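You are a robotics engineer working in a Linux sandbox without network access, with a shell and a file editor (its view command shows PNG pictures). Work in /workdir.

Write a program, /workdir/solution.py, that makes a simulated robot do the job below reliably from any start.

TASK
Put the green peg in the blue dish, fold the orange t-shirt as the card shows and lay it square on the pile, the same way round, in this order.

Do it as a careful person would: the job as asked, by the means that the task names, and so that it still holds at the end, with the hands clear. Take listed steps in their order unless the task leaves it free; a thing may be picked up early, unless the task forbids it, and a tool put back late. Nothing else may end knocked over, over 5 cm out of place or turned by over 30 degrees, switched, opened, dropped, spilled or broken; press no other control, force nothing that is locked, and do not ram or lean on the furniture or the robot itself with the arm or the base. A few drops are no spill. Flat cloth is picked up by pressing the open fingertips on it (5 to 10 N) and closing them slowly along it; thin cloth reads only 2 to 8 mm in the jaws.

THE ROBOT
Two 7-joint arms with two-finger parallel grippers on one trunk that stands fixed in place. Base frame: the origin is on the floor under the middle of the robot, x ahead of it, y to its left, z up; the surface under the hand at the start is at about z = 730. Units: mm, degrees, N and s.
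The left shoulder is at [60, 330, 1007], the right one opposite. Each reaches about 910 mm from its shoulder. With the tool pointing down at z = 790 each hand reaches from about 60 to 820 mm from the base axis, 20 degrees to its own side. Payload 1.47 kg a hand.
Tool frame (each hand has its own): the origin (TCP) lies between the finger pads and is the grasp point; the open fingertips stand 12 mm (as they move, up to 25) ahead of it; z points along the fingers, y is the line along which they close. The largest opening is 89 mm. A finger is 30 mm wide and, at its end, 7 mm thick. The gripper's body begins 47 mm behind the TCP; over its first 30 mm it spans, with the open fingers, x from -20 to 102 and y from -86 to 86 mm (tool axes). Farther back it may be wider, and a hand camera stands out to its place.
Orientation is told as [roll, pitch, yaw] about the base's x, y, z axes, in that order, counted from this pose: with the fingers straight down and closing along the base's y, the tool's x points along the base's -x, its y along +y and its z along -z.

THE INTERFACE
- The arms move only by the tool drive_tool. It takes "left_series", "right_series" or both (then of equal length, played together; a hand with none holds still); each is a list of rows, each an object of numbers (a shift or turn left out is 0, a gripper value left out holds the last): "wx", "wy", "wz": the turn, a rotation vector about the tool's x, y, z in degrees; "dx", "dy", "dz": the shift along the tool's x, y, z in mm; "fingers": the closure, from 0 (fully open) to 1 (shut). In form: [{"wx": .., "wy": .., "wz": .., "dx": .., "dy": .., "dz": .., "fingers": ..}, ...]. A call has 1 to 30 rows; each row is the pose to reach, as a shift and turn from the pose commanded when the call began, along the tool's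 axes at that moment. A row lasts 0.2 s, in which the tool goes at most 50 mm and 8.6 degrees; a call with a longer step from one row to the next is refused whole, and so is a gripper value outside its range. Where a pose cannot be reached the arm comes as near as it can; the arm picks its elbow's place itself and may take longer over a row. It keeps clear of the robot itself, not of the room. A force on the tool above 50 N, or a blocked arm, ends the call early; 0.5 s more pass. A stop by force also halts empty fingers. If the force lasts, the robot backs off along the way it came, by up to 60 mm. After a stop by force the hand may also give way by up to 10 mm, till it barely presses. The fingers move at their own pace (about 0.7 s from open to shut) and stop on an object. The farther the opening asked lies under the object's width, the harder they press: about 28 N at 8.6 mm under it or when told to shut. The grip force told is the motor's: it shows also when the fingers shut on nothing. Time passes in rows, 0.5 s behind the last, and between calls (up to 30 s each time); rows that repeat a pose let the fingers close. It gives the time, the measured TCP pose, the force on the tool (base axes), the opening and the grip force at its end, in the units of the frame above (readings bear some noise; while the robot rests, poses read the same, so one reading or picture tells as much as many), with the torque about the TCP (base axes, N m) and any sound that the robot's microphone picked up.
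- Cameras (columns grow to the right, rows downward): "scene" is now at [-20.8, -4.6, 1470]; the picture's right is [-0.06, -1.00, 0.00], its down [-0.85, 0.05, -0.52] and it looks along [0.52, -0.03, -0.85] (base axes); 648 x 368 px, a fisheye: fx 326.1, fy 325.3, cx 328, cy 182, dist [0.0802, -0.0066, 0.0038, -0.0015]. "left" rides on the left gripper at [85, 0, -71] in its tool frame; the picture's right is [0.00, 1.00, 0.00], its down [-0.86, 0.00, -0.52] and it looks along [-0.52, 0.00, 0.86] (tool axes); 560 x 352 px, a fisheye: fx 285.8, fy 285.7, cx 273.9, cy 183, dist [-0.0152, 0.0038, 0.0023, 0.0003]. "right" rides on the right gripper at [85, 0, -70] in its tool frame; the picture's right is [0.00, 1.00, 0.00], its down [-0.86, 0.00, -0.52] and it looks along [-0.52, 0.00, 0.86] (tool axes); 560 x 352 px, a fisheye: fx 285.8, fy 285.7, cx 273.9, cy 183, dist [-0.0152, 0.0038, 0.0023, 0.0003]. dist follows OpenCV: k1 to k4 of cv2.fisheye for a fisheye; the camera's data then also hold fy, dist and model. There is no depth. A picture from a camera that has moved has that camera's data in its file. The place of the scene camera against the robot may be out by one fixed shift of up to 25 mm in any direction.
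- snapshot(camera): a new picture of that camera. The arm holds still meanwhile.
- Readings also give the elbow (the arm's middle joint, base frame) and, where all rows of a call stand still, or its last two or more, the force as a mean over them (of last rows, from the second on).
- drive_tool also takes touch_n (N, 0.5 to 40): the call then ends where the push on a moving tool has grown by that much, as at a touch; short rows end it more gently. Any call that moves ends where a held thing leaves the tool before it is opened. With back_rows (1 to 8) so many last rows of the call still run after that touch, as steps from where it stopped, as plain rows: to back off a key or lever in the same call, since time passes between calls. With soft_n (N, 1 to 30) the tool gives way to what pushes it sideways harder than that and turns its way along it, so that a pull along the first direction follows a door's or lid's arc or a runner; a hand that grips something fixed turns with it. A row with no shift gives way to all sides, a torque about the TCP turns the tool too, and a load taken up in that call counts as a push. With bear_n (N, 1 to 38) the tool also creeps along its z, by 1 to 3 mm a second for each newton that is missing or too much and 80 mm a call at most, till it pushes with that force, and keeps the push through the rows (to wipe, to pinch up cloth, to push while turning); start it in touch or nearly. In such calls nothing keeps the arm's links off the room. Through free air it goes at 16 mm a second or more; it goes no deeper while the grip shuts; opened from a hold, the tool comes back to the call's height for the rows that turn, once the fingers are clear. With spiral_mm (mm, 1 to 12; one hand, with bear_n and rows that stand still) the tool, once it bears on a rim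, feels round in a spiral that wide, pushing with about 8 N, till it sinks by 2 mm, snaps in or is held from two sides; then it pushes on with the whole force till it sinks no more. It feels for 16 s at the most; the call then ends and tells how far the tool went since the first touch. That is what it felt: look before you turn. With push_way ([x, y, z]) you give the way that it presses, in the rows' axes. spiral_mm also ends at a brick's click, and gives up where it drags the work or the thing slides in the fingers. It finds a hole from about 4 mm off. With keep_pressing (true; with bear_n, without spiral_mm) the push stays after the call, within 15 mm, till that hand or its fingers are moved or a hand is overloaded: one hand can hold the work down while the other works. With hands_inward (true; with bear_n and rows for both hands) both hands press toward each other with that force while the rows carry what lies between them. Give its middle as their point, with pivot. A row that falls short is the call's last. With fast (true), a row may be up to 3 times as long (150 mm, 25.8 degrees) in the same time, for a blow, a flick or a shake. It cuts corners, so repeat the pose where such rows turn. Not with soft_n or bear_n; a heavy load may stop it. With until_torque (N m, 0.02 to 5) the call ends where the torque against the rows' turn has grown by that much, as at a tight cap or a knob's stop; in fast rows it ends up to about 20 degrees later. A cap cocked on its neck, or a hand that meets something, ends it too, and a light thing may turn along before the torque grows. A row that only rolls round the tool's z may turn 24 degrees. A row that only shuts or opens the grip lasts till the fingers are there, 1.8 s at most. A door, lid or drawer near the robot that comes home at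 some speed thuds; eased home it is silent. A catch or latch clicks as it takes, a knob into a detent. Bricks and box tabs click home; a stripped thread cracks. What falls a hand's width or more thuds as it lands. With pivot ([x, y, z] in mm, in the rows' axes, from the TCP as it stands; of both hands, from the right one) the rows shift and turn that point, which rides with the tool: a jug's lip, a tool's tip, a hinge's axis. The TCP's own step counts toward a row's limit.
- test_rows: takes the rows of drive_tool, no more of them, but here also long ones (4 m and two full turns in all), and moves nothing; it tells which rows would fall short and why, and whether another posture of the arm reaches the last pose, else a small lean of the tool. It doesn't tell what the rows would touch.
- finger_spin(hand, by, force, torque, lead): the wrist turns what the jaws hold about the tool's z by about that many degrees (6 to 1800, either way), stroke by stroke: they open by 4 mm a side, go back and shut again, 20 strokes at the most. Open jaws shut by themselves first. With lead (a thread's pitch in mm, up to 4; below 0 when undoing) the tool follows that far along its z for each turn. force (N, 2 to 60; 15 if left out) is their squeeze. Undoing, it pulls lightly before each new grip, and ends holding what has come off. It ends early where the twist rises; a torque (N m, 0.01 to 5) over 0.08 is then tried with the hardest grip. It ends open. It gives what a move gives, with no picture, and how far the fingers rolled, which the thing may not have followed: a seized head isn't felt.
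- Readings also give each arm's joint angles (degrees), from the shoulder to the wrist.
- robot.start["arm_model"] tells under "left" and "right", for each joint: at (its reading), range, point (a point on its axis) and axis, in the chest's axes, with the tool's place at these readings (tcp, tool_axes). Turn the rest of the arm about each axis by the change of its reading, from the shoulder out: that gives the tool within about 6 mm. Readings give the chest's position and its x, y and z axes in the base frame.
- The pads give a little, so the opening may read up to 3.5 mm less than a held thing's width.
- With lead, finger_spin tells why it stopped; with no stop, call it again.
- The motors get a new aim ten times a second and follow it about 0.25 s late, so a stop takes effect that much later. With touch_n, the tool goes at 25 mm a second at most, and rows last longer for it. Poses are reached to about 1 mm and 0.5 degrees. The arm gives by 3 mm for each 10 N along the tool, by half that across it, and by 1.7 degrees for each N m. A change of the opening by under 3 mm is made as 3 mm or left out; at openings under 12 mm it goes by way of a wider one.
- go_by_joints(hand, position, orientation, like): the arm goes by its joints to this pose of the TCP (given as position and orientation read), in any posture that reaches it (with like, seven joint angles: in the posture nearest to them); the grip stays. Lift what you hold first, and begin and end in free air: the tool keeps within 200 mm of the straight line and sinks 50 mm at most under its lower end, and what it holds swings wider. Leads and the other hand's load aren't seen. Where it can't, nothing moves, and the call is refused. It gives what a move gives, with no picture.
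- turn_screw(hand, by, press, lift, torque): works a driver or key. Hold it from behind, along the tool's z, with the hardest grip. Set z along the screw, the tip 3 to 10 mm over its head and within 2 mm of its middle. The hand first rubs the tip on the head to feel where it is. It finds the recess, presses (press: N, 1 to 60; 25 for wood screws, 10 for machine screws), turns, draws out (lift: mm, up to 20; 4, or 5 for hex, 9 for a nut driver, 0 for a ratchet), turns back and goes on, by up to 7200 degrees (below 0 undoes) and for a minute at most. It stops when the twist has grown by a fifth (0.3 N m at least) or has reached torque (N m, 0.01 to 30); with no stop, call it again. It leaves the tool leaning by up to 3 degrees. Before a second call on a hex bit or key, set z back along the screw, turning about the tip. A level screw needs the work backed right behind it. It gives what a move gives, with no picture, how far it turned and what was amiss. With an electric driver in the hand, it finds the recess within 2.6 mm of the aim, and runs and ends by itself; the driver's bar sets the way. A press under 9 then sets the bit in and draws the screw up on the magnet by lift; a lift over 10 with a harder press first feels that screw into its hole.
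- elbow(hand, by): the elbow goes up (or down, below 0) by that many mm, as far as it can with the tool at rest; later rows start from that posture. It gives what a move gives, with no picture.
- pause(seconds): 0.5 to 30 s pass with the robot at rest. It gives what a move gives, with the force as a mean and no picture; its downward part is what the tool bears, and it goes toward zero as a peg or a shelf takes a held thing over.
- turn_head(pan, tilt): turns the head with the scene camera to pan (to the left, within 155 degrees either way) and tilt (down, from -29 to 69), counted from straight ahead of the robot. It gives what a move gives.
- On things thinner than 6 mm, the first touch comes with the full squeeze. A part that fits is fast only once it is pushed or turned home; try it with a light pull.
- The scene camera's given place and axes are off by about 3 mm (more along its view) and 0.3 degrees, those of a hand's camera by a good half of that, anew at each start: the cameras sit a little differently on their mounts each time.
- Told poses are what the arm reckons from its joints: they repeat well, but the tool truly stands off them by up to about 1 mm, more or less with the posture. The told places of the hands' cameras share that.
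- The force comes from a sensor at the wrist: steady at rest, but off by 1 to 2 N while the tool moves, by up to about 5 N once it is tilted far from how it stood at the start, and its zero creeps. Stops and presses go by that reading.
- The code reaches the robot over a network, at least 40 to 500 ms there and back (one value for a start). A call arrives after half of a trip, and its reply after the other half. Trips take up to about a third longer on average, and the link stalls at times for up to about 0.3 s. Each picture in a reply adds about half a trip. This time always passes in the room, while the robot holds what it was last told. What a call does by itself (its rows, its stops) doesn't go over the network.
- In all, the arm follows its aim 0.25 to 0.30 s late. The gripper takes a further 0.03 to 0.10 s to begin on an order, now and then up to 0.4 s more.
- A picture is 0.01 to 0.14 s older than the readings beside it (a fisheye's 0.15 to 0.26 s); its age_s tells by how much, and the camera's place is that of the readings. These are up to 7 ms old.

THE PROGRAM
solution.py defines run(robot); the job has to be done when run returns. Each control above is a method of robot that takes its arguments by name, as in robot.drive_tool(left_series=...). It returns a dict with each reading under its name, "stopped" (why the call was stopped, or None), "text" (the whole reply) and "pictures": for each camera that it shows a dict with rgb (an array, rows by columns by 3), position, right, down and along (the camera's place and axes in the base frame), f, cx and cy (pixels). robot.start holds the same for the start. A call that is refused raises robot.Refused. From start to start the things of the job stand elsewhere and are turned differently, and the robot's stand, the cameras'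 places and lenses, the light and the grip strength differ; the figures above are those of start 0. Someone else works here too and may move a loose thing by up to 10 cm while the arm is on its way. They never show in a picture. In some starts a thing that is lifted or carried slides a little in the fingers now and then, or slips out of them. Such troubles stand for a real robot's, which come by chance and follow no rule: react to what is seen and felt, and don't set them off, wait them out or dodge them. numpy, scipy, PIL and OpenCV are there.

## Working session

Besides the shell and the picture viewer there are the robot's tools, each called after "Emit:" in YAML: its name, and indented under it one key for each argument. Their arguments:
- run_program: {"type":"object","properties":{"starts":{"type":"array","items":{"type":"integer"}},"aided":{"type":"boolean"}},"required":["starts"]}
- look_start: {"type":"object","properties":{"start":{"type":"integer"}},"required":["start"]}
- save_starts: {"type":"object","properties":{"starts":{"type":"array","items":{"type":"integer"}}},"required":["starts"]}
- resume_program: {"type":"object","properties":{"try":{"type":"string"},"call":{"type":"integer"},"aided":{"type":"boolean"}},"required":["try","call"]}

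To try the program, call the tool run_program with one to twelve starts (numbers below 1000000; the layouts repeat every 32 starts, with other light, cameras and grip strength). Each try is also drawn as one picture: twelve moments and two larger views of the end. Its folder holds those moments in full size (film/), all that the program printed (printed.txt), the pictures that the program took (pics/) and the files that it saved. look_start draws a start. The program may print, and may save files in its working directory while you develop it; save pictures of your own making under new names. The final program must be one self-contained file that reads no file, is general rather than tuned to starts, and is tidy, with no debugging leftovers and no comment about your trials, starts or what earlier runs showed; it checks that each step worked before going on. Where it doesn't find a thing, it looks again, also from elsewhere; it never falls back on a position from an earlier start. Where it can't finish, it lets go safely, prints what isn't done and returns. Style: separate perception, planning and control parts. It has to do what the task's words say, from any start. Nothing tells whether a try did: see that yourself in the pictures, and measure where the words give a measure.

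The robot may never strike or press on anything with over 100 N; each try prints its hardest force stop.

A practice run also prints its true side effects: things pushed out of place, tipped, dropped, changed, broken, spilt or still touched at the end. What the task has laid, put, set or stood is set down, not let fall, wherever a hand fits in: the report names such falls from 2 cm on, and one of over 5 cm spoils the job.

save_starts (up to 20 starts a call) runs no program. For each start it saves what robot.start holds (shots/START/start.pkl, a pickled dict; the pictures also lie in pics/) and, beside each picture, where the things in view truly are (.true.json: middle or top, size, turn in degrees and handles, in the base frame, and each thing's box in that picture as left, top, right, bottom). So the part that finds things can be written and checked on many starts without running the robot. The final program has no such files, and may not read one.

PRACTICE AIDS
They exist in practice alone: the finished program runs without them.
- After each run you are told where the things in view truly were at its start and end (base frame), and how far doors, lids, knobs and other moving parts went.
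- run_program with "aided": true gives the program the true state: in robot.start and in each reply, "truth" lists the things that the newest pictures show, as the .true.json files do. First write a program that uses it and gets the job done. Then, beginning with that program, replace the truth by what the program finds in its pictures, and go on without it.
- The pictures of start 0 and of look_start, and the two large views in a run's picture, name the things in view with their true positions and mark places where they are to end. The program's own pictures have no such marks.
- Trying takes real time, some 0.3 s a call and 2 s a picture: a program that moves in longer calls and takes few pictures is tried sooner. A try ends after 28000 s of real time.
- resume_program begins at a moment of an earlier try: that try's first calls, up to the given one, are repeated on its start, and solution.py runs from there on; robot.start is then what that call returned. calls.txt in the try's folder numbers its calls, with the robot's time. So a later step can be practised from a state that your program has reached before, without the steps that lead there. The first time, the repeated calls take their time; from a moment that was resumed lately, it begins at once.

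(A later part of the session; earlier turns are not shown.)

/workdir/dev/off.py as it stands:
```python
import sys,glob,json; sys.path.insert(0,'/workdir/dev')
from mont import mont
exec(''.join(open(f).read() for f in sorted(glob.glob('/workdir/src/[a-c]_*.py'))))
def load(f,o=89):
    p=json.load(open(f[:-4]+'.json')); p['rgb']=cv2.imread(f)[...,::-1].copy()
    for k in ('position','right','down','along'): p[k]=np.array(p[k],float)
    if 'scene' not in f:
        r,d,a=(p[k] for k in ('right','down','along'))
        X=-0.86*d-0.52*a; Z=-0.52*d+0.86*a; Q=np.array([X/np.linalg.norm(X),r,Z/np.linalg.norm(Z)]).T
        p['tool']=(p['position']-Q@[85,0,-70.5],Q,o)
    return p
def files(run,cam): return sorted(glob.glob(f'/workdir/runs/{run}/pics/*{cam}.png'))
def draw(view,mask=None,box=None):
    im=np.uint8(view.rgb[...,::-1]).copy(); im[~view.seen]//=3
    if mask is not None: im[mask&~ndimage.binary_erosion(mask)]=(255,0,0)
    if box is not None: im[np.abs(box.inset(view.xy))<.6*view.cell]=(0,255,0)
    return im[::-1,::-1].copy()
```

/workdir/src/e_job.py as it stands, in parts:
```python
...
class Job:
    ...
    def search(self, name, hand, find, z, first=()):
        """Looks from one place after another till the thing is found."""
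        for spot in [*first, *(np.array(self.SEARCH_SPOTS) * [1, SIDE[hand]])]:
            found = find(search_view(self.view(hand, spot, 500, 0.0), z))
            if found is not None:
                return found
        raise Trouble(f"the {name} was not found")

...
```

Emit:
run_program:
  starts: [0,2,3,5,6,8,9]
  aided: true

```text
start 0: the program ran to its end; ended at 550 s after 286 calls; force stops 0; side effects: none; picture: runs/028_start0/film.png
truly, at the start (base frame, mm): green peg middle [325.0, -17.0, 738.0], turned 17.0 degrees; kid dish top [727.0, 125.0, 735.0], turned -90.0 degrees; orange t-shirt middle [536.0, -215.0, 732.0], its own corners (two of the hem, then the upper outer ends) [[304.0, -382.0, 732.0], [305.0, -49.0, 732.0], [651.0, 37.0, 733.0], [651.0, -468.0, 733.0]], the middle of its top edge [739.0, -215.0, 732.0], 100% lying open; folded t-shirt middle [465.0, 165.0, 761.0], turned -95.0 degrees; folded t-shirt middle [463.0, 153.0, 740.0], turned -97.0 degrees; teal mailer right inner wall middle [406.0, 327.0, 731.0], turned to -0.0 degrees (shut 90.0, open 0.0); teal mailer right wall top middle [406.0, 359.0, 731.0], turned to -0.0 degrees (shut 90.0, open 0.0); teal mailer right outer wall middle [406.0, 392.0, 731.0], turned to -0.0 degrees (shut 90.0, open 0.0)
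truly, at the end (base frame, mm): green peg middle [729.0, 123.0, 743.0], turned 89.0 degrees; kid dish top [727.0, 125.0, 735.0], turned -90.0 degrees; orange t-shirt middle [453.0, 168.0, 782.0], its own corners (two of the hem, then the upper outer ends) [[567.0, 254.0, 775.0], [553.0, 123.0, 780.0], [494.0, 214.0, 782.0], [479.0, 120.0, 785.0]], the middle of its top edge [562.0, 150.0, 776.0], 28% lying open; teal mailer right back ear middle [486.0, 402.0, 731.0], turned to 0.0 degrees (shut 90.0, open 0.0); teal mailer back wall middle [487.0, 505.0, 731.0], turned to -0.0 degrees (shut 90.0, open 0.0); teal mailer right outer wall middle [406.0, 392.0, 731.0], turned to -0.0 degrees (shut 90.0, open 0.0); teal mailer right lid wing middle [567.0, 411.0, 731.0], turned to 0.0 degrees (shut 90.0, open 0.0); teal mailer middle [406.0, 505.0, 731.0], turned -90.0 degrees; teal mailer right wall top middle [406.0, 359.0, 731.0], turned to -0.0 degrees (shut 90.0, open 0.0); teal mailer lid middle [567.0, 505.0, 731.0], turned to -0.0 degrees (shut 90.0, open 0.0); teal mailer right inner wall middle [406.0, 327.0, 731.0], turned to -0.0 degrees (shut 90.0, open 0.0); teal mailer right front ear middle [327.0, 403.0, 731.0], turned to -0.0 degrees (shut 90.0, open 0.0); teal mailer front wall middle [325.0, 505.0, 731.0], turned to 0.0 degrees (shut 90.0, open 0.0); teal mailer left back ear middle [486.0, 607.0, 731.0], turned to 0.0 degrees (shut 90.0, open 0.0); teal mailer tuck flap middle [642.0, 505.0, 731.0], turned to -0.0 degrees (shut 90.0, open 0.0); teal mailer left lid wing middle [567.0, 598.0, 731.0], turned to 0.0 degrees (shut 90.0, open 0.0)
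truly, parts that move: teal mailer right inner wall turns from 90 (shut) to 0 (open) degrees: -0 at the start, -0 to -0 on the way, -0 at the end; teal mailer right wall top turns from 90 (shut) to 0 (open) degrees: -0 at the start, -0 to -0 on the way, -0 at the end; teal mailer right outer wall turns from 90 (shut) to 0 (open) degrees: -0 at the start, -0 to -0 on the way, -0 at the end; teal mailer right back ear turns from 90 (shut) to 0 (open) degrees: 0 at the start, 0 to 0 on the way, 0 at the end; teal mailer right lid wing turns from 90 (shut) to 0 (open) degrees: 0 at the start, 0 to 0 on the way, 0 at the end; teal mailer right front ear turns from 90 (shut) to 0 (open) degrees: -0 at the start, -0 to -0 on the way, -0 at the end; teal mailer back wall turns from 90 (shut) to 0 (open) degrees: -0 at the start, -0 to -0 on the way, -0 at the end; teal mailer lid turns from 90 (shut) to 0 (open) degrees: -0 at the start, -0 to -0 on the way, -0 at the end
Done: the peg is in the dish and the folded shirt lies on the pile.

start 2: the program ran to its end; ended at 588 s after 302 calls; force stops 0; side effects: none; picture: runs/028_start2/film.png
truly, at the start (base frame, mm): green peg middle [474.0, 86.0, 738.0], turned -27.0 degrees; kid dish top [727.0, 225.0, 735.0], turned -90.0 degrees; orange t-shirt middle [536.0, -115.0, 732.0], its own corners (two of the hem, then the upper outer ends) [[304.0, -282.0, 732.0], [305.0, 51.0, 732.0], [651.0, 137.0, 733.0], [651.0, -368.0, 733.0]], the middle of its top edge [739.0, -115.0, 732.0], 100% lying open; folded t-shirt middle [450.0, 251.0, 761.0], turned -82.0 degrees; folded t-shirt middle [452.0, 248.0, 740.0], turned -85.0 degrees; teal mailer right inner wall middle [406.0, 427.0, 731.0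], turned to -0.0 degrees (shut 90.0, open 0.0); teal mailer right wall top middle [406.0, 459.0, 731.0], turned to -0.0 degrees (shut 90.0, open 0.0); folding card middle [854.0, -200.0, 845.0], turned -92.0 degrees; teal mailer right outer wall middle [406.0, 492.0, 731.0], turned to -0.0 degrees (shut 90.0, open 0.0); blue dish middle [727.0, 225.0, 744.0], turned -90.0 degrees; teal mailer right back ear middle [486.0, 502.0, 731.0], turned to 0.0 degrees (shut 90.0, open 0.0); teal mailer right front ear middle [327.0, 503.0, 731.0], turned to -0.0 degrees (shut 90.0, open 0.0)
truly, at the end (base frame, mm): green peg middle [727.0, 223.0, 743.0], turned 89.0 degrees; kid dish top [727.0, 225.0, 735.0], turned -90.0 degrees; orange t-shirt middle [536.0, -90.0, 753.0], its own corners (two of the hem, then the upper outer ends) [[473.0, -54.0, 732.0], [421.0, -171.0, 733.0], [443.0, -145.0, 731.0], [540.0, -112.0, 756.0]], the middle of its top edge [495.0, -90.0, 747.0], 23% lying open; folded t-shirt middle [450.0, 251.0, 761.0], turned -82.0 degrees; teal mailer right inner wall middle [406.0, 427.0, 731.0], turned to -0.0 degrees (shut 90.0, open 0.0); teal mailer right wall top middle [406.0, 459.0, 731.0], turned to -0.0 degrees (shut 90.0, open 0.0); teal mailer right outer wall middle [406.0, 492.0, 731.0], turned to -0.0 degrees (shut 90.0, open 0.0); folded t-shirt middle [452.0, 248.0, 740.0], turned -85.0 degrees; teal mailer right back ear middle [486.0, 502.0, 731.0], turned to 0.0 degrees (shut 90.0, open 0.0); teal mailer right front ear middle [327.0, 503.0, 731.0], turned to -0.0 degrees (shut 90.0, open 0.0); teal mailer right lid wing middle [567.0, 511.0, 731.0], turned to 0.0 degrees (shut 90.0, open 0.0); teal mailer middle [406.0, 605.0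, 731.0], turned -90.0 degrees; teal mailer back wall middle [487.0, 605.0, 731.0], turned to -0.0 degrees (shut 90.0, open 0.0); teal mailer front wall middle [325.0, 605.0, 731.0], turned to 0.0 degrees (shut 90.0, open 0.0); teal mailer lid middle [567.0, 605.0, 731.0], turned to -0.0 degrees (shut 90.0, open 0.0); teal mailer tuck flap middle [642.0, 605.0, 731.0], turned to -0.0 degrees (shut 90.0, open 0.0)
truly, parts that move: teal mailer right inner wall turns from 90 (shut) to 0 (open) degrees: -0 at the start, -0 to -0 on the way, -0 at the end; teal mailer right wall top turns from 90 (shut) to 0 (open) degrees: -0 at the start, -0 to -0 on the way, -0 at the end; teal mailer right outer wall turns from 90 (shut) to 0 (open) degrees: -0 at the start, -0 to -0 on the way, -0 at the end; teal mailer right back ear turns from 90 (shut) to 0 (open) degrees: 0 at the start, 0 to 0 on the way, 0 at the end; teal mailer right front ear turns from 90 (shut) to 0 (open) degrees: -0 at the start, -0 to -0 on the way, -0 at the end; teal mailer right lid wing turns from 90 (shut) to 0 (open) degrees: 0 at the start, 0 to 0 on the way, 0 at the end; teal mailer back wall turns from 90 (shut) to 0 (open) degrees: -0 at the start, -0 to -0 on the way, -0 at the end; teal mailer front wall turns from 90 (shut) to 0 (open) degrees: 0 at the start, 0 to 0 on the way, 0 at the end
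Stopped: the cloth is not where it was seen. Not done: the shirt laid on the pile, the shirt smoothed and squared, a neat result.

start 3: the program ran to its end; ended at 416 s after 232 calls; force stops 0; side effects: none; picture: runs/028_start3/film.png
truly, at the start (base frame, mm): green peg middle [322.0, 33.0, 738.0], turned 22.0 degrees; kid dish top [677.0, 175.0, 735.0], turned -90.0 degrees; orange t-shirt middle [486.0, -165.0, 732.0], its own corners (two of the hem, then the upper outer ends) [[254.0, -332.0, 732.0], [255.0, 1.0, 732.0], [601.0, 87.0, 733.0], [601.0, -418.0, 733.0]], the middle of its top edge [689.0, -165.0, 732.0], 100% lying open; folded t-shirt middle [429.0, 224.0, 761.0], turned -72.0 degrees; folded t-shirt middle [431.0, 220.0, 740.0], turned -75.0 degrees; blue dish middle [677.0, 175.0, 744.0], turned -90.0 degrees; teal mailer right inner wall middle [356.0, 377.0, 731.0], turned to -0.0 degrees (shut 90.0, open 0.0); teal mailer right wall top middle [356.0, 409.0, 731.0], turned to -0.0 degrees (shut 90.0, open 0.0); teal mailer right back ear middle [436.0, 452.0, 731.0], turned to 0.0 degrees (shut 90.0, open 0.0); teal mailer right outer wall middle [356.0, 442.0, 731.0], turned to -0.0 degrees (shut 90.0, open 0.0)
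truly, at the end (base frame, mm): green peg middle [676.0, 175.0, 743.0], turned 91.0 degrees; kid dish top [677.0, 175.0, 735.0], turned -90.0 degrees; orange t-shirt middle [418.0, 220.0, 783.0], its own corners (two of the hem, then the upper outer ends) [[507.0, 288.0, 779.0], [537.0, 186.0, 782.0], [435.0, 276.0, 785.0], [465.0, 182.0, 782.0]], the middle of its top edge [522.0, 271.0, 776.0], 28% lying open; teal mailer right outer wall middle [356.0, 442.0, 731.0], turned to -0.0 degrees (shut 90.0, open 0.0); teal mailer right front ear middle [277.0, 453.0, 731.0], turned to -0.0 degrees (shut 90.0, open 0.0); teal mailer right wall top middle [356.0, 409.0, 731.0], turned to -0.0 degrees (shut 90.0, open 0.0); teal mailer middle [356.0, 555.0, 731.0], turned -90.0 degrees; teal mailer right back ear middle [436.0, 452.0, 731.0], turned to 0.0 degrees (shut 90.0, open 0.0); teal mailer right inner wall middle [356.0, 377.0, 731.0], turned to -0.0 degrees (shut 90.0, open 0.0); teal mailer front wall middle [275.0, 555.0, 731.0], turned to 0.0 degrees (shut 90.0, open 0.0); teal mailer back wall middle [437.0, 555.0, 731.0], turned to -0.0 degrees (shut 90.0, open 0.0); teal mailer right lid wing middle [517.0, 461.0, 731.0], turned to 0.0 degrees (shut 90.0, open 0.0); teal mailer left outer wall middle [356.0, 668.0, 731.0], turned to -0.0 degrees (shut 90.0, open 0.0); teal mailer lid middle [517.0, 555.0, 731.0], turned to -0.0 degrees (shut 90.0, open 0.0); teal mailer left lid wing middle [517.0, 648.0, 731.0], turned to 0.0 degrees (shut 90.0, open 0.0); folded t-shirt middle [429.0, 224.0, 761.0], turned -72.0 degrees
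truly, parts that move: teal mailer right inner wall turns from 90 (shut) to 0 (open) degrees: -0 at the start, -0 to -0 on the way, -0 at the end; teal mailer right wall top turns from 90 (shut) to 0 (open) degrees: -0 at the start, -0 to -0 on the way, -0 at the end; teal mailer right back ear turns from 90 (shut) to 0 (open) degrees: 0 at the start, 0 to 0 on the way, 0 at the end; teal mailer right outer wall turns from 90 (shut) to 0 (open) degrees: -0 at the start, -0 to -0 on the way, -0 at the end; teal mailer right lid wing turns from 90 (shut) to 0 (open) degrees: 0 at the start, 0 to 0 on the way, 0 at the end; teal mailer right front ear turns from 90 (shut) to 0 (open) degrees: -0 at the start, -0 to -0 on the way, -0 at the end; teal mailer back wall turns from 90 (shut) to 0 (open) degrees: -0 at the start, -0 to -0 on the way, -0 at the end; teal mailer lid turns from 90 (shut) to 0 (open) degrees: -0 at the start, -0 to -0 on the way, -0 at the end
Done: the peg is in the dish and the folded shirt lies on the pile.

start 5: the program ran to its end; ended at 436 s after 254 calls; force stops 0; side effects: none; picture: runs/028_start5/film.png
truly, at the start (base frame, mm): green peg middle [327.0, 39.0, 738.0], turned -6.0 degrees; kid dish top [677.0, 175.0, 735.0], turned -90.0 degrees; orange t-shirt middle [486.0, -165.0, 732.0], its own corners (two of the hem, then the upper outer ends) [[254.0, -332.0, 732.0], [255.0, 1.0, 732.0], [601.0, 87.0, 733.0], [601.0, -418.0, 733.0]], the middle of its top edge [689.0, -165.0, 732.0], 100% lying open; folded t-shirt middle [422.0, 241.0, 761.0], turned -90.0 degrees; folded t-shirt middle [421.0, 232.0, 740.0], turned -92.0 degrees; blue dish middle [677.0, 175.0, 744.0], turned -90.0 degrees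; teal mailer right inner wall middle [356.0, 377.0, 731.0], turned to -0.0 degrees (shut 90.0, open 0.0); teal mailer right wall top middle [356.0, 409.0, 731.0], turned to -0.0 degrees (shut 90.0, open 0.0); teal mailer right back ear middle [436.0, 452.0, 731.0], turned to 0.0 degrees (shut 90.0, open 0.0); teal mailer right outer wall middle [356.0, 442.0, 731.0], turned to -0.0 degrees (shut 90.0, open 0.0); teal mailer right lid wing middle [517.0, 461.0, 731.0], turned to 0.0 degrees (shut 90.0, open 0.0); teal mailer right front ear middle [277.0, 453.0, 731.0], turned to -0.0 degrees (shut 90.0, open 0.0)
truly, at the end (base frame, mm): green peg middle [676.0, 175.0, 743.0], turned 91.0 degrees; kid dish top [677.0, 175.0, 735.0], turned -90.0 degrees; orange t-shirt middle [410.0, 237.0, 783.0], its own corners (two of the hem, then the upper outer ends) [[509.0, 290.0, 776.0], [482.0, 202.0, 781.0], [440.0, 209.0, 797.0], [448.0, 172.0, 785.0]], the middle of its top edge [535.0, 257.0, 773.0], 29% lying open; teal mailer back wall middle [437.0, 555.0, 731.0], turned to -0.0 degrees (shut 90.0, open 0.0); teal mailer right back ear middle [436.0, 452.0, 731.0], turned to 0.0 degrees (shut 90.0, open 0.0); teal mailer middle [356.0, 555.0, 731.0], turned -90.0 degrees; teal mailer right outer wall middle [356.0, 442.0, 731.0], turned to -0.0 degrees (shut 90.0, open 0.0); teal mailer right wall top middle [356.0, 409.0, 731.0], turned to -0.0 degrees (shut 90.0, open 0.0); teal mailer right lid wing middle [517.0, 461.0, 731.0], turned to 0.0 degrees (shut 90.0, open 0.0); teal mailer lid middle [517.0, 555.0, 731.0], turned to -0.0 degrees (shut 90.0, open 0.0); teal mailer right inner wall middle [356.0, 377.0, 731.0], turned to -0.0 degrees (shut 90.0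, open 0.0); teal mailer front wall middle [275.0, 555.0, 731.0], turned to 0.0 degrees (shut 90.0, open 0.0); teal mailer right front ear middle [277.0, 453.0, 731.0], turned to -0.0 degrees (shut 90.0, open 0.0); teal mailer left back ear middle [436.0, 657.0, 731.0], turned to 0.0 degrees (shut 90.0, open 0.0); teal mailer left lid wing middle [517.0, 648.0, 731.0], turned to 0.0 degrees (shut 90.0, open 0.0); teal mailer tuck flap middle [592.0, 555.0, 731.0], turned to -0.0 degrees (shut 90.0, open 0.0)
truly, parts that move: teal mailer right inner wall turns from 90 (shut) to 0 (open) degrees: -0 at the start, -0 to -0 on the way, -0 at the end; teal mailer right wall top turns from 90 (shut) to 0 (open) degrees: -0 at the start, -0 to -0 on the way, -0 at the end; teal mailer right back ear turns from 90 (shut) to 0 (open) degrees: 0 at the start, 0 to 0 on the way, 0 at the end; teal mailer right outer wall turns from 90 (shut) to 0 (open) degrees: -0 at the start, -0 to -0 on the way, -0 at the end; teal mailer right lid wing turns from 90 (shut) to 0 (open) degrees: 0 at the start, 0 to 0 on the way, 0 at the end; teal mailer right front ear turns from 90 (shut) to 0 (open) degrees: -0 at the start, -0 to -0 on the way, -0 at the end; teal mailer back wall turns from 90 (shut) to 0 (open) degrees: -0 at the start, -0 to -0 on the way, -0 at the end; teal mailer lid turns from 90 (shut) to 0 (open) degrees: -0 at the start, -0 to -0 on the way, -0 at the end
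Done: the peg is in the dish and the folded shirt lies on the pile.

start 6: the program ran to its end; ended at 443 s after 232 calls; force stops 0; side effects: none; picture: runs/028_start6/film.png
truly, at the start (base frame, mm): green peg middle [444.0, 135.0, 738.0], turned 8.0 degrees; kid dish top [677.0, 225.0, 735.0], turned -90.0 degrees; orange t-shirt middle [486.0, -115.0, 732.0], its own corners (two of the hem, then the upper outer ends) [[254.0, -282.0, 732.0], [255.0, 51.0, 732.0], [601.0, 137.0, 733.0], [601.0, -368.0, 733.0]], the middle of its top edge [689.0, -115.0, 732.0], 100% lying open; folded t-shirt middle [383.0, 289.0, 761.0], turned -89.0 degrees; folded t-shirt middle [382.0, 280.0, 740.0], turned -92.0 degrees; blue dish middle [677.0, 225.0, 744.0], turned -90.0 degrees; teal mailer right inner wall middle [356.0, 427.0, 731.0], turned to -0.0 degrees (shut 90.0, open 0.0); teal mailer right wall top middle [356.0, 459.0, 731.0], turned to -0.0 degrees (shut 90.0, open 0.0); teal mailer right back ear middle [436.0, 502.0, 731.0], turned to 0.0 degrees (shut 90.0, open 0.0); teal mailer right lid wing middle [517.0, 511.0, 731.0], turned to 0.0 degrees (shut 90.0, open 0.0); teal mailer right outer wall middle [356.0, 492.0, 731.0], turned to -0.0 degrees (shut 90.0, open 0.0); felt pen middle [761.0, 371.0, 737.0], turned 86.0 degrees; teal mailer right front ear middle [277.0, 503.0, 731.0], turned to -0.0 degrees (shut 90.0, open 0.0); felt pen cap middle [817.0, 367.0, 737.0], turned 86.0 degrees; folding card middle [805.0, -216.0, 845.0], turned -89.0 degrees
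truly, at the end (base frame, mm): green peg middle [677.0, 224.0, 743.0], turned 90.0 degrees; kid dish top [677.0, 225.0, 735.0], turned -90.0 degrees; orange t-shirt middle [366.0, 287.0, 783.0], its own corners (two of the hem, then the upper outer ends) [[465.0, 365.0, 780.0], [482.0, 235.0, 779.0], [393.0, 331.0, 785.0], [353.0, 386.0, 769.0]], the middle of its top edge [482.0, 278.0, 776.0], 30% lying open; teal mailer middle [356.0, 605.0, 731.0], turned -90.0 degrees; teal mailer right outer wall middle [356.0, 492.0, 731.0], turned to -0.0 degrees (shut 90.0, open 0.0); teal mailer right back ear middle [436.0, 502.0, 731.0], turned to 0.0 degrees (shut 90.0, open 0.0); teal mailer back wall middle [437.0, 605.0, 731.0], turned to -0.0 degrees (shut 90.0, open 0.0); teal mailer right wall top middle [356.0, 459.0, 731.0], turned to -0.0 degrees (shut 90.0, open 0.0); teal mailer right front ear middle [277.0, 503.0, 731.0], turned to -0.0 degrees (shut 90.0, open 0.0); teal mailer front wall middle [275.0, 605.0, 731.0], turned to 0.0 degrees (shut 90.0, open 0.0); teal mailer right inner wall middle [356.0, 427.0, 731.0], turned to -0.0 degrees (shut 90.0, open 0.0); teal mailer right lid wing middle [517.0, 511.0, 731.0], turned to 0.0 degrees (shut 90.0, open 0.0); teal mailer lid middle [517.0, 605.0, 731.0], turned to -0.0 degrees (shut 90.0, open 0.0); teal mailer left back ear middle [436.0, 707.0, 731.0], turned to 0.0 degrees (shut 90.0, open 0.0); teal mailer left lid wing middle [517.0, 698.0, 731.0], turned to 0.0 degrees (shut 90.0, open 0.0); teal mailer tuck flap middle [592.0, 605.0, 731.0], turned to -0.0 degrees (shut 90.0, open 0.0)
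truly, parts that move: teal mailer right inner wall turns from 90 (shut) to 0 (open) degrees: -0 at the start, -0 to -0 on the way, -0 at the end; teal mailer right wall top turns from 90 (shut) to 0 (open) degrees: -0 at the start, -0 to -0 on the way, -0 at the end; teal mailer right back ear turns from 90 (shut) to 0 (open) degrees: 0 at the start, 0 to 0 on the way, 0 at the end; teal mailer right lid wing turns from 90 (shut) to 0 (open) degrees: 0 at the start, 0 to 0 on the way, 0 at the end; teal mailer right outer wall turns from 90 (shut) to 0 (open) degrees: -0 at the start, -0 to -0 on the way, -0 at the end; teal mailer right front ear turns from 90 (shut) to 0 (open) degrees: -0 at the start, -0 to -0 on the way, -0 at the end; teal mailer back wall turns from 90 (shut) to 0 (open) degrees: -0 at the start, -0 to -0 on the way, -0 at the end; teal mailer front wall turns from 90 (shut) to 0 (open) degrees: 0 at the start, 0 to 0 on the way, 0 at the end
Done: the peg is in the dish and the folded shirt lies on the pile.

start 8: the program ran to its end; ended at 448 s after 260 calls; force stops 0; side effects: none; picture: runs/028_start8/film.png
truly, at the start (base frame, mm): green peg middle [442.0, 103.0, 738.0], turned -24.0 degrees; kid dish top [727.0, 225.0, 735.0], turned -90.0 degrees; orange t-shirt middle [536.0, -115.0, 732.0], its own corners (two of the hem, then the upper outer ends) [[305.0, -282.0, 732.0], [305.0, 51.0, 732.0], [651.0, 137.0, 733.0], [651.0, -367.0, 733.0]], the middle of its top edge [739.0, -115.0, 732.0], 100% lying open; folded t-shirt middle [464.0, 288.0, 761.0], turned -95.0 degrees; folded t-shirt middle [462.0, 275.0, 740.0], turned -98.0 degrees; teal mailer right inner wall middle [406.0, 427.0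, 731.0], turned to -0.0 degrees (shut 90.0, open 0.0); folding card middle [867.0, -202.0, 845.0], turned -90.0 degrees; blue dish middle [727.0, 225.0, 744.0], turned -90.0 degrees; teal mailer right wall top middle [406.0, 459.0, 731.0], turned to -0.0 degrees (shut 90.0, open 0.0); teal mailer right outer wall middle [406.0, 492.0, 731.0], turned to -0.0 degrees (shut 90.0, open 0.0)
truly, at the end (base frame, mm): green peg middle [728.0, 226.0, 743.0], turned 90.0 degrees; kid dish top [727.0, 225.0, 735.0], turned -90.0 degrees; orange t-shirt middle [489.0, -100.0, 743.0], its own corners (two of the hem, then the upper outer ends) [[381.0, -61.0, 737.0], [488.0, -108.0, 747.0], [462.0, -40.0, 741.0], [449.0, -156.0, 749.0]], the middle of its top edge [358.0, -94.0, 732.0], 27% lying open; folded t-shirt middle [464.0, 288.0, 761.0], turned -95.0 degrees; teal mailer right inner wall middle [406.0, 427.0, 731.0], turned to -0.0 degrees (shut 90.0, open 0.0); folded t-shirt middle [462.0, 275.0, 740.0], turned -98.0 degrees; teal mailer right wall top middle [406.0, 459.0, 731.0], turned to -0.0 degrees (shut 90.0, open 0.0); teal mailer right outer wall middle [406.0, 492.0, 731.0], turned to -0.0 degrees (shut 90.0, open 0.0); teal mailer right back ear middle [486.0, 503.0, 731.0], turned to 0.0 degrees (shut 90.0, open 0.0); teal mailer right front ear middle [326.0, 503.0, 731.0], turned to -0.0 degrees (shut 90.0, open 0.0); teal mailer right lid wing middle [567.0, 512.0, 731.0], turned to 0.0 degrees (shut 90.0, open 0.0); teal mailer middle [406.0, 605.0, 731.0], turned -90.0 degrees; teal mailer back wall middle [487.0, 605.0, 731.0], turned to -0.0 degrees (shut 90.0, open 0.0); teal mailer front wall middle [325.0, 605.0, 731.0], turned to 0.0 degrees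 (shut 90.0, open 0.0); teal mailer lid middle [566.0, 605.0, 731.0], turned to -0.0 degrees (shut 90.0, open 0.0); teal mailer tuck flap middle [642.0, 605.0, 731.0], turned to -0.0 degrees (shut 90.0, open 0.0)
truly, parts that move: teal mailer right inner wall turns from 90 (shut) to 0 (open) degrees: -0 at the start, -0 to -0 on the way, -0 at the end; teal mailer right wall top turns from 90 (shut) to 0 (open) degrees: -0 at the start, -0 to -0 on the way, -0 at the end; teal mailer right outer wall turns from 90 (shut) to 0 (open) degrees: -0 at the start, -0 to -0 on the way, -0 at the end; teal mailer right back ear turns from 90 (shut) to 0 (open) degrees: 0 at the start, 0 to 0 on the way, 0 at the end; teal mailer right lid wing turns from 90 (shut) to 0 (open) degrees: 0 at the start, 0 to 0 on the way, 0 at the end; teal mailer right front ear turns from 90 (shut) to 0 (open) degrees: -0 at the start, -0 to -0 on the way, -0 at the end; teal mailer back wall turns from 90 (shut) to 0 (open) degrees: -0 at the start, -0 to -0 on the way, -0 at the end; teal mailer lid turns from 90 (shut) to 0 (open) degrees: -0 at the start, -0 to -0 on the way, -0 at the end
Stopped: the cloth is not where it was seen. Not done: the shirt laid on the pile, the shirt smoothed and squared, a neat result.

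start 9: the program ran to its end; ended at 292 s after 186 calls; force stops 0; side effects: none; picture: runs/028_start9/film.png
truly, at the start (base frame, mm): green peg middle [282.0, 92.0, 738.0], turned 14.0 degrees; kid dish top [677.0, 225.0, 735.0], turned -90.0 degrees; orange t-shirt middle [486.0, -115.0, 732.0], its own corners (two of the hem, then the upper outer ends) [[254.0, -282.0, 732.0], [255.0, 51.0, 732.0], [601.0, 137.0, 733.0], [601.0, -368.0, 733.0]], the middle of its top edge [689.0, -115.0, 732.0], 100% lying open; folded t-shirt middle [469.0, 299.0, 761.0], turned -94.0 degrees; folded t-shirt middle [467.0, 288.0, 740.0], turned -96.0 degrees; blue dish middle [677.0, 225.0, 744.0], turned -90.0 degrees; teal mailer right inner wall middle [356.0, 427.0, 731.0], turned to -0.0 degrees (shut 90.0, open 0.0); teal mailer right wall top middle [356.0, 459.0, 731.0], turned to -0.0 degrees (shut 90.0, open 0.0); felt pen middle [761.0, 371.0, 737.0], turned 86.0 degrees; teal mailer right back ear middle [436.0, 502.0, 731.0], turned to 0.0 degrees (shut 90.0, open 0.0); teal mailer right lid wing middle [517.0, 511.0, 731.0], turned to 0.0 degrees (shut 90.0, open 0.0); teal mailer right outer wall middle [356.0, 492.0, 731.0], turned to -0.0 degrees (shut 90.0, open 0.0); felt pen cap middle [817.0, 367.0, 737.0], turned 86.0 degrees; teal mailer right front ear middle [277.0, 503.0, 731.0], turned to -0.0 degrees (shut 90.0, open 0.0)
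truly, at the end (base frame, mm): green peg middle [677.0, 224.0, 743.0], turned 90.0 degrees; kid dish top [677.0, 225.0, 735.0], turned -90.0 degrees; orange t-shirt middle [500.0, -123.0, 740.0], its own corners (two of the hem, then the upper outer ends) [[451.0, -189.0, 740.0], [456.0, -113.0, 752.0], [587.0, -178.0, 744.0], [588.0, -74.0, 751.0]], the middle of its top edge [682.0, -115.0, 732.0], 41% lying open; folded t-shirt middle [469.0, 299.0, 761.0], turned -94.0 degrees; folded t-shirt middle [467.0, 288.0, 740.0], turned -96.0 degrees; teal mailer right inner wall middle [356.0, 427.0, 731.0], turned to -0.0 degrees (shut 90.0, open 0.0); teal mailer right wall top middle [356.0, 459.0, 731.0], turned to -0.0 degrees (shut 90.0, open 0.0); teal mailer right back ear middle [436.0, 502.0, 731.0], turned to 0.0 degrees (shut 90.0, open 0.0); teal mailer right outer wall middle [356.0, 492.0, 731.0], turned to -0.0 degrees (shut 90.0, open 0.0); teal mailer right lid wing middle [517.0, 511.0, 731.0], turned to 0.0 degrees (shut 90.0, open 0.0); teal mailer right front ear middle [277.0, 503.0, 731.0], turned to -0.0 degrees (shut 90.0, open 0.0); teal mailer back wall middle [437.0, 605.0, 731.0], turned to -0.0 degrees (shut 90.0, open 0.0); teal mailer middle [356.0, 605.0, 731.0], turned -90.0 degrees; teal mailer lid middle [517.0, 605.0, 731.0], turned to -0.0 degrees (shut 90.0, open 0.0); teal mailer front wall middle [275.0, 605.0, 731.0], turned to 0.0 degrees (shut 90.0, open 0.0); teal mailer tuck flap middle [592.0, 605.0, 731.0], turned to -0.0 degrees (shut 90.0, open 0.0)
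truly, parts that move: teal mailer right inner wall turns from 90 (shut) to 0 (open) degrees: -0 at the start, -0 to -0 on the way, -0 at the end; teal mailer right wall top turns from 90 (shut) to 0 (open) degrees: -0 at the start, -0 to -0 on the way, -0 at the end; teal mailer right back ear turns from 90 (shut) to 0 (open) degrees: 0 at the start, 0 to 0 on the way, 0 at the end; teal mailer right lid wing turns from 90 (shut) to 0 (open) degrees: 0 at the start, 0 to 0 on the way, 0 at the end; teal mailer right outer wall turns from 90 (shut) to 0 (open) degrees: -0 at the start, -0 to -0 on the way, -0 at the end; teal mailer right front ear turns from 90 (shut) to 0 (open) degrees: -0 at the start, -0 to -0 on the way, -0 at the end; teal mailer back wall turns from 90 (shut) to 0 (open) degrees: -0 at the start, -0 to -0 on the way, -0 at the end; teal mailer lid turns from 90 (shut) to 0 (open) degrees: -0 at the start, -0 to -0 on the way, -0 at the end
Stopped: the cloth is not where it was seen. Not done: the shirt folded in half, the shirt turned round, the shirt laid on the pile, the shirt smoothed and squared, a neat result.
```

```bash
cd /workdir && python3 dev/f.py 028; for d in runs/028*; do echo "## $d"; grep -n "RAISED\|REFUSED\|INJECTED\|TROUBLE\|=====" $d/log.txt | cut -c1-150; done; cat dev/s.py dev/q.py
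```

```text
028_start0   near  -1 far  -1 left  +8 right  -4 size 231x192 wn181 wf204 off[-1.  0.] da+1.9 out4 top804 neck[98. -6.] pk['221x184', '220x183']
028_start2 TROUBLE
028_start3   near  -2 far  +0 left  +2 right  -2 size 230x185 wn178 wf192 off[-1. -1.] da+0.6 out5 top804 neck[103.  16.] pk['218x182', '218x180']
028_start5   near  -4 far  +4 left  -5 right  -2 size 237x181 wn178 wf184 off[-1. -3.] da+1.4 out2 top803 neck[113.  16.] pk['231x169', '231x171']
028_start6   near  -7 far  +1 left +15 right -14 size 237x198 wn196 wf200 off[-3. -5.] da+1.4 out16 top807 neck[ 99. -13.] pk['229x196', '229x195']
028_start8 TROUBLE
028_start9 TROUBLE
## runs/028_start0
2:===== put_peg_in_dish
27:INJECTED lie dish_without_peg (-10, 70)
33:INJECTED lie search (60, -70)
93:===== fold_sides
105:INJECTED lie locate_shirt (-30, -50)
115:RAISED the cloth is not where it was seen
173:===== fold_in_half
202:===== turn_round
216:===== lay_on_pile
223:INJECTED lie locate_pile (40, -60)
257:===== tidy
292:===== check_result
## runs/028_start2
2:===== put_peg_in_dish
42:INJECTED slip carry_peg ['left']
44:RAISED injected slip
65:RAISED a move was cut short: out of reach
100:===== fold_sides
166:===== fold_in_half
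195:===== turn_round
209:===== lay_on_pile
240:INJECTED slip carry_packet ['right']
242:RAISED injected slip
269:RAISED the cloth is not where it was seen
291:RAISED the cloth is not where it was seen
313:RAISED the cloth is not where it was seen
326:RAISED the cloth is not where it was seen
327:TROUBLE the cloth is not where it was seen
## runs/028_start3
2:===== put_peg_in_dish
52:===== fold_sides
83:INJECTED slip turn_over ['right']
85:RAISED injected slip
127:===== fold_in_half
156:===== turn_round
170:===== lay_on_pile
206:===== tidy
231:===== check_result
## runs/028_start5
2:===== put_peg_in_dish
52:===== fold_sides
83:INJECTED slip turn_over ['left']
85:RAISED injected slip
142:===== fold_in_half
171:===== turn_round
185:===== lay_on_pile
221:===== tidy
256:===== check_result
## runs/028_start6
2:===== put_peg_in_dish
52:===== fold_sides
112:INJECTED slip turn_over ['right']
114:RAISED injected slip
127:===== fold_in_half
156:===== turn_round
170:===== lay_on_pile
206:===== tidy
231:===== check_result
## runs/028_start8
2:===== put_peg_in_dish
52:===== fold_sides
118:===== fold_in_half
142:INJECTED slip turn_over ['left']
144:RAISED injected slip
156:===== turn_round
179:===== lay_on_pile
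200:RAISED the cloth is not where it was seen
222:RAISED the cloth is not where it was seen
244:RAISED the cloth is not where it was seen
266:RAISED the cloth is not where it was seen
279:RAISED the cloth is not where it was seen
280:TROUBLE the cloth is not where it was seen
## runs/028_start9
2:===== put_peg_in_dish
52:===== fold_sides
118:===== fold_in_half
142:INJECTED slip turn_over ['left', 'right']
144:RAISED injected slip
163:RAISED the cloth is not where it was seen
178:RAISED the cloth is not where it was seen
193:RAISED the cloth is not where it was seen
199:RAISED the cloth is not where it was seen
200:TROUBLE the cloth is not where it was seen
# stage sheet: one row per run; top views of the survey pictures after each fold and the end views
exec(open('/workdir/dev/off.py').read())
import re,os
rows=[]
for d in sorted(sum([glob.glob('/workdir/runs/'+a+'*') for a in sys.argv[1].split(',')],[])):
    fs=[f for f in sorted(glob.glob(d+'/pics/*.png')) if 'scene' not in f and '/000_' not in f]
    P=[(f,load(f)) for f in fs]
    hi=[(f,p) for f,p in P if 'right' in f and p['position'][2]>1040]
    tiles=[]
    for f,p in hi:
        z=p['position'][2]
        if z>1150:
            v=search_view(p,TABLE+8); m=v.warm()&(np.abs(v.xy[...,1]-p['position'][1])<200)
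            if (m.sum()*4>128000 or z>1225) and 'all' not in sys.argv: continue
        c=p['position'][:2]+([55,0] if z>1150 else [0,0]); r=250 if z>1080 else 150
        im=draw(TopView(p,c,r,TABLE+8,cell=r/200))[:400,:400]
        tiles.append(im[:,60:360] if z>1150 else im[:,100:300] if z>1080 else im[:,40:360])
    tiles=tiles[-int(os.environ.get('N',4)):]
    log=open(d+'/log.txt').read()
    if 'TROUBLE' not in log:
        m=re.search(r"'folded t-shirt': \(\[([-\d.]+), ([-\d.]+), [\d.]+\], ([-\d.]+)\)",log)
        L=[(f,p) for f,p in P if 'left' in f]
        if m:
            true=Box(np.array([float(m[1]),float(m[2])]),float(m[3])+90,229,189)
            tiles.append(draw(TopView(L[-2][1],true.origin,150,790,cell=.75),None,true)[:400,:400])
        s=cv2.rotate(cv2.imread(L[-1][0]),cv2.ROTATE_180)[90:200,170:390]; tiles.append(np.pad(cv2.resize(s,(440,220),interpolation=cv2.INTER_CUBIC),((0,180),(0,0),(0,0))))
    row=np.hstack(tiles).copy(); cv2.putText(row,os.path.basename(d),(3,16),0,.6,(255,255,0),2); rows.append(row)
W=max(r.shape[1] for r in rows)
im=np.vstack([np.pad(r,((0,0),(0,W-r.shape[1]),(0,0))) for r in rows]); sc=float(os.environ.get('S',1))
cv2.imwrite('/workdir/dev/m1.png',cv2.resize(im,None,fx=sc,fy=sc,interpolation=cv2.INTER_AREA))
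# quick sheet of a run's own pictures (left rotated 180 when asked)
import sys,glob,cv2,numpy as np
fs=[f for a in sys.argv[1].split(',') for f in sorted(glob.glob('/workdir/runs/'+a+'*/pics/*.png')) if '/000_' not in f and 'scene' not in f]
fs=fs[-int(sys.argv[2]):] if len(sys.argv)>2 else fs
ims=[]
for f in fs:
    im=cv2.imread(f)[:250,60:500].copy(); cv2.putText(im,f.split('/')[3][:3]+' '+f.split('/')[-1][:-4],(3,14),0,.5,(255,255,0),1); ims.append(im)
n=min(4,len(ims))
while len(ims)%n: ims.append(ims[0]*0)
cv2.imwrite('/workdir/dev/m1.png',np.vstack([np.hstack(ims[i:i+n]) for i in range(0,len(ims),n)]))
```

View /workdir/dev/m1.png

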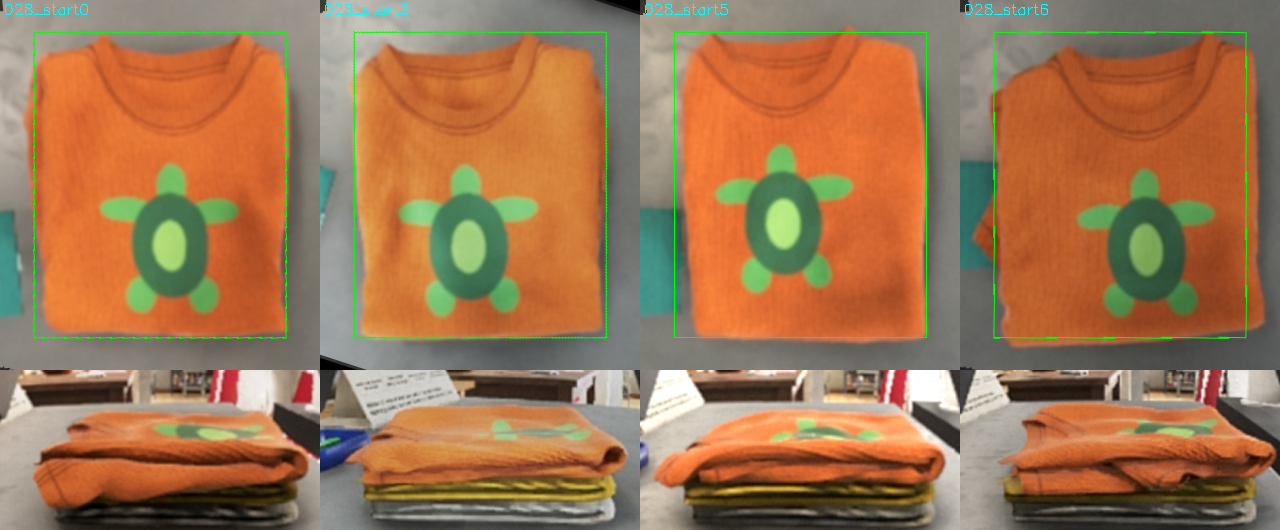

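```bash
cd /workdir && cat > dev/w.py <<'E'
# chosen pictures of a run: w.py RUN first last
import sys,glob,cv2,numpy as np,re
ims=[]
for spec in sys.argv[1:]:
    run,a,b=spec.split(':')
    for f in sorted(glob.glob('/workdir/runs/'+run+'/pics/*.png')):
        n=int(re.search(r'/(\d+)_',f.split('pics')[1])[1])
        if int(a)<=n<=int(b):
            im=cv2.imread(f); im=(im[40:290,110:550] if 'scene' in f else im[:250,60:500]).copy()
            cv2.putText(im,run[4:]+' '+f.split('/')[-1][:-4],(3,14),0,.5,(255,255,0),1); ims.append(im)
n=min(4,len(ims))
while len(ims)%n: ims.append(ims[0]*0)
cv2.imwrite('/workdir/dev/m1.png',np.vstack([np.hstack(ims[i:i+n]) for i in range(0,len(ims),n)]))
E
for s in 2 8 9; do ls runs/028_start$s/pics/*.png | xargs -n1 basename | tr '\n' ' ' | sed 's/.png//g'; echo; done; sed -n 140,200p runs/028_start9/log.txt | cut -c1-210
```

```text
000_left 000_right 000_scene 006_left 011_left 016_left 021_left 026_left 032_left 037_left 046_scene 054_left 060_left 065_left 081_left 087_left 092_left 099_left 109_left 115_right 120_right 124_right 132_left 135_right 141_scene 143_scene 149_right 153_right 157_right 166_right 168_left 174_scene 176_scene 181_right 186_right 190_right 198_left 200_right 206_scene 208_scene 213_right 217_right 222_right 232_right 237_left 243_right 251_left 253_right 258_scene 260_scene 262_scene 263_scene 265_scene 274_left 280_right 287_left 289_right 296_left 301_right 309_left 311_right 317_left 323_right 330_left 332_right 339_left 344_right 
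000_left 000_right 000_scene 006_left 010_left 015_left 020_left 025_left 031_left 036_left 044_left 054_left 060_right 065_right 069_right 078_left 080_right 087_scene 089_scene 095_right 100_right 104_right 113_right 115_left 121_scene 123_scene 129_right 133_right 138_right 146_left 149_right 155_scene 157_scene 159_scene 160_scene 162_scene 164_scene 169_right 174_right 178_right 189_right 199_right 204_left 210_right 218_left 220_right 227_left 232_right 240_left 242_right 249_left 254_right 262_left 264_right 271_left 276_right 284_left 286_right 292_left 298_right 
000_left 000_right 000_scene 006_left 010_left 015_left 020_left 025_left 031_left 036_left 043_left 053_left 059_right 064_right 068_right 077_left 079_right 086_scene 088_scene 094_right 099_right 103_right 112_right 114_left 120_scene 122_scene 128_right 132_right 137_right 145_left 148_right 153_scene 155_scene 157_scene 158_scene 160_scene 162_scene 167_right 175_left 178_right 183_right 191_left 193_right 199_right 207_left 209_right 214_right 
132 turn_over/fold_in_half t=197.9 w=595 | L [384.0,-51.8,894.2] ln[0,0] F[0,0,0] o0.0 g19 J[26,9,24,115,-4,57,143] | R [385.6,-181.3,894.1] ln[0,0] F[0,0,0] o0.0 g18 J[28,-18,-3,144,-1,54,115]
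133 snap scene 
INJECTED slip turn_over ['left', 'right']
134 snap scene 
RAISED injected slip
135 turn_over/fold_in_half t=201.2 w=608 | L [645.8,-50.3,752.9] ln[0,0] F[0,0,0] o0.0 g18 J[26,61,13,55,-12,65,128] | R [647.8,-179.5,753.5] ln[0,0] F[0,0,0] o0.0 g18 J[21,40,-8,93,7,48,100]
136 snap scene 
137 turn_over/fold_in_half t=204.0 w=620 | L [682.1,-50.1,802.9] ln[4,-3] F[0,0,0] o17.9 g0 J[26,61,12,49,-12,66,126] | R [684.0,-178.7,804.8] ln[0,0] F[0,0,0] o17.9 g0 J[20,42,-8,80,7,58,100]
138 snap scene 
139 withdraw/turn_over t=208.0 w=628 | L [430.3,379.9,998.4] ln[0,0] F[0,0,-1] o88.8 g0 J[-11,-20,2,128,1,73,82] | R [430.2,-380.8,999.4] ln[0,0] F[0,0,0] o88.8 g0 J[12,-21,-17,128,-6,73,87]
140 travel/view* t=212.2 w=633 | R [471.4,-164.4,981.7] ln[0,19] F[0,0,0] o88.8 g0 J[15,-10,-3,124,20,64,-87]
141 travel/view t=213.2 w=634 | R [471.5,-163.3,981.7] ln[0,19] F[0,0,0] o88.8 g0 J[16,-10,-3,124,20,64,-87]
143 snap right 
   > measure_shirt Shirt [343.9, -124.6] a3.9 L355 left[96, 90]..[86, 73] right[-96, -93]..[-100, -111] tips[200, 91][284, -104] sh340 
144 withdraw/take t=217.3 w=641 | L [429.3,380.9,1000.9] ln[0,0] F[0,0,0] o88.8 g0 J[-11,-21,2,128,1,73,82] | R [430.3,-379.6,1000.4] ln[0,0] F[0,0,0] o88.8 g0 J[1,-20,-8,128,-3,73,-96]
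145 travel/take* t=219.7 w=646 | L [353.1,-61.0,930.2] ln[6,0] F[0,0,0] o88.8 g0 J[58,2,-3,118,-6,57,150]
146 travel/take t=221.1 w=648 | L [353.4,-60.3,831.8] ln[6,0] F[0,0,0] o36.8 g0 J[57,9,-2,126,-8,41,151]
147 travel/take* t=226.0 w=654 | R [361.7,-188.4,929.8] ln[6,0] F[0,0,0] o88.8 g0 J[25,-32,2,149,-2,56,117]
148 travel/take t=227.3 w=655 | R [361.3,-188.1,831.8] ln[7,0] F[0,0,0] o36.3 g0 J[23,-21,4,160,-3,36,118]
150 snap left 
   > find_edge [355.6, -60.6] from [339.6, -60.7]
152 snap right 
   > find_edge [345.3, -188.5] from [348.3, -188.5]
RAISED the cloth is not where it was seen
153 withdraw/free_hands t=232.8 w=666 | L [429.6,379.9,1000.3] ln[0,0] F[0,-1,0] o88.8 g0 J[35,-26,-36,127,-15,75,96] | R [430.2,-379.8,999.8] ln[0,0] F[0,0,0] o88.3 g0 J[13,-22,-18,128,-7,73,88]
154 travel/view* t=237.1 w=671 | R [521.6,-172.3,981.8] ln[-1,19] F[0,0,0] o88.3 g0 J[20,0,-11,113,21,67,-92]
155 travel/view t=238.1 w=672 | R [521.6,-172.3,981.7] ln[-1,19] F[0,0,0] o88.3 g0 J[20,0,-11,113,20,66,-92]
157 snap right 
   > measure_shirt Shirt [342.3, -124.6] a4.0 L357 left[96, 90]..[86, 72] right[-96, -92]..[-100, -111] tips[201, 91][287, -105] sh342 
158 withdraw/take t=241.5 w=678 | L [430.2,380.3,1000.2] ln[0,0] F[0,0,0] o88.8 g0 J[35,-26,-36,127,-15,75,96] | R [429.6,-380.1,999.8] ln[0,0] F[0,0,0] o88.3 g0 J[5,-21,-11,128,-4,73,-98]
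159 travel/take* t=244.0 w=681 | L [352.4,-59.6,929.7] ln[6,0] F[0,0,0] o88.8 g0 J[68,1,-13,119,-6,57,149]
160 travel/take t=246.1 w=684 | L [350.9,-60.6,832.0] ln[7,0] F[0,0,0] o37.3 g0 J[67,9,-12,126,-5,41,150]
161 travel/take* t=251.1 w=690 | R [360.7,-187.8,930.0] ln[7,0] F[0,0,0] o88.3 g0 J[25,-32,2,150,-2,56,118]
162 travel/take t=252.5 w=692 | R [360.2,-188.4,832.1] ln[7,0] F[0,0,0] o36.8 g0 J[23,-21,4,160,-3,36,119]
164 snap left 
   > find_edge [355.8, -60.6] from [337.9, -60.8]
166 snap right 
   > find_edge [345.8, -188.5] from [346.8, -188.4]
RAISED the cloth is not where it was seen
167 withdraw/free_hands t=257.9 w=702 | L [429.6,380.2,1000.2] ln[0,0] F[0,-1,0] o88.8 g0 J[45,-30,-43,127,-21,77,102] | R [429.6,-380.0,999.5] ln[0,0] F[0,0,0] o88.8 g0 J[13,-21,-18,128,-6,73,88]
168 travel/view* t=262.2 w=708 | R [520.4,-171.6,981.8] ln[-1,19] F[0,0,0] o88.8 g0 J[24,0,-14,113,21,67,-92]
169 travel/view t=263.2 w=709 | R [520.3,-171.8,981.8] ln[-1,19] F[0,0,0] o88.8 g0 J[24,0,-14,113,21,67,-92]
171 snap right 
   > measure_shirt Shirt [342.6, -124.6] a4.0 L357 left[96, 90]..[86, 73] right[-96, -92]..[-100, -111] tips[200, 90][286, -105] sh342 
172 withdraw/take t=266.5 w=715 | L [429.9,380.0,1000.2] ln[0,0] F[0,0,0] o88.8 g0 J[45,-30,-43,127,-21,77,102] | R [430.0,-380.0,1000.1] ln[0,0] F[0,0,0] o88.8 g0 J[9,-21,-14,128,-5,73,-97]
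173 travel/take* t=269.0 w=718 | L [352.8,-59.0,930.1] ln[6,0] F[0,0,0] o88.8 g0 J[67,1,-12,119,-6,56,149]
174 travel/take t=271.1 w=720 | L [350.8,-61.8,832.4] ln[7,0] F[0,0,-1] o36.8 g0 J[66,10,-11,126,-6,41,150]
175 travel/take* t=276.0 w=725 | R [360.7,-188.2,930.2] ln[6,0] F[0,0,0] o88.8 g0 J[24,-32,2,150,-2,56,117]
176 travel/take t=277.4 w=728 | R [360.8,-188.3,831.9] ln[7,0] F[0,0,0] o36.8 g0 J[23,-21,4,159,-2,36,118]
178 snap left 
   > find_edge [355.2, -60.6] from [338.2, -60.7]
180 snap right 
   > find_edge [346.1, -188.4] from [347.0, -188.4]
RAISED the cloth is not where it was seen
181 withdraw/free_hands t=282.9 w=738 | L [430.2,379.6,998.7] ln[0,0] F[-1,-1,-1] o88.8 g0 J[46,-30,-44,127,-20,76,101] | R [429.8,-380.0,1000.1] ln[0,0] F[0,0,0] o88.8 g0 J[13,-22,-18,128,-6,73,88]
182 travel/view* t=287.3 w=742 | R [520.5,-171.6,982.0] ln[-1,19] F[0,0,0] o88.8 g0 J[27,0,-17,113,21,67,-92]
183 travel/view t=288.3 w=743 | R [520.5,-171.6,981.8] ln[-1,19] F[0,0,0] o88.8 g0 J[27,0,-17,113,21,67,-92]
185 snap right 
   > measure_shirt Shirt [342.4, -124.6] a4.0 L358 left[96, 90]..[86, 72] right[-96, -93]..[-101, -112] tips[200, 90][289, -105] sh342 
RAISED the cloth is not where it was seen
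TROUBLE the cloth is not where it was seen
```

```bash
cd /workdir && python3 dev/w.py 028_start9:157:167 028_start8:157:210 028_start2:262:280
```

```text
(no output)
```

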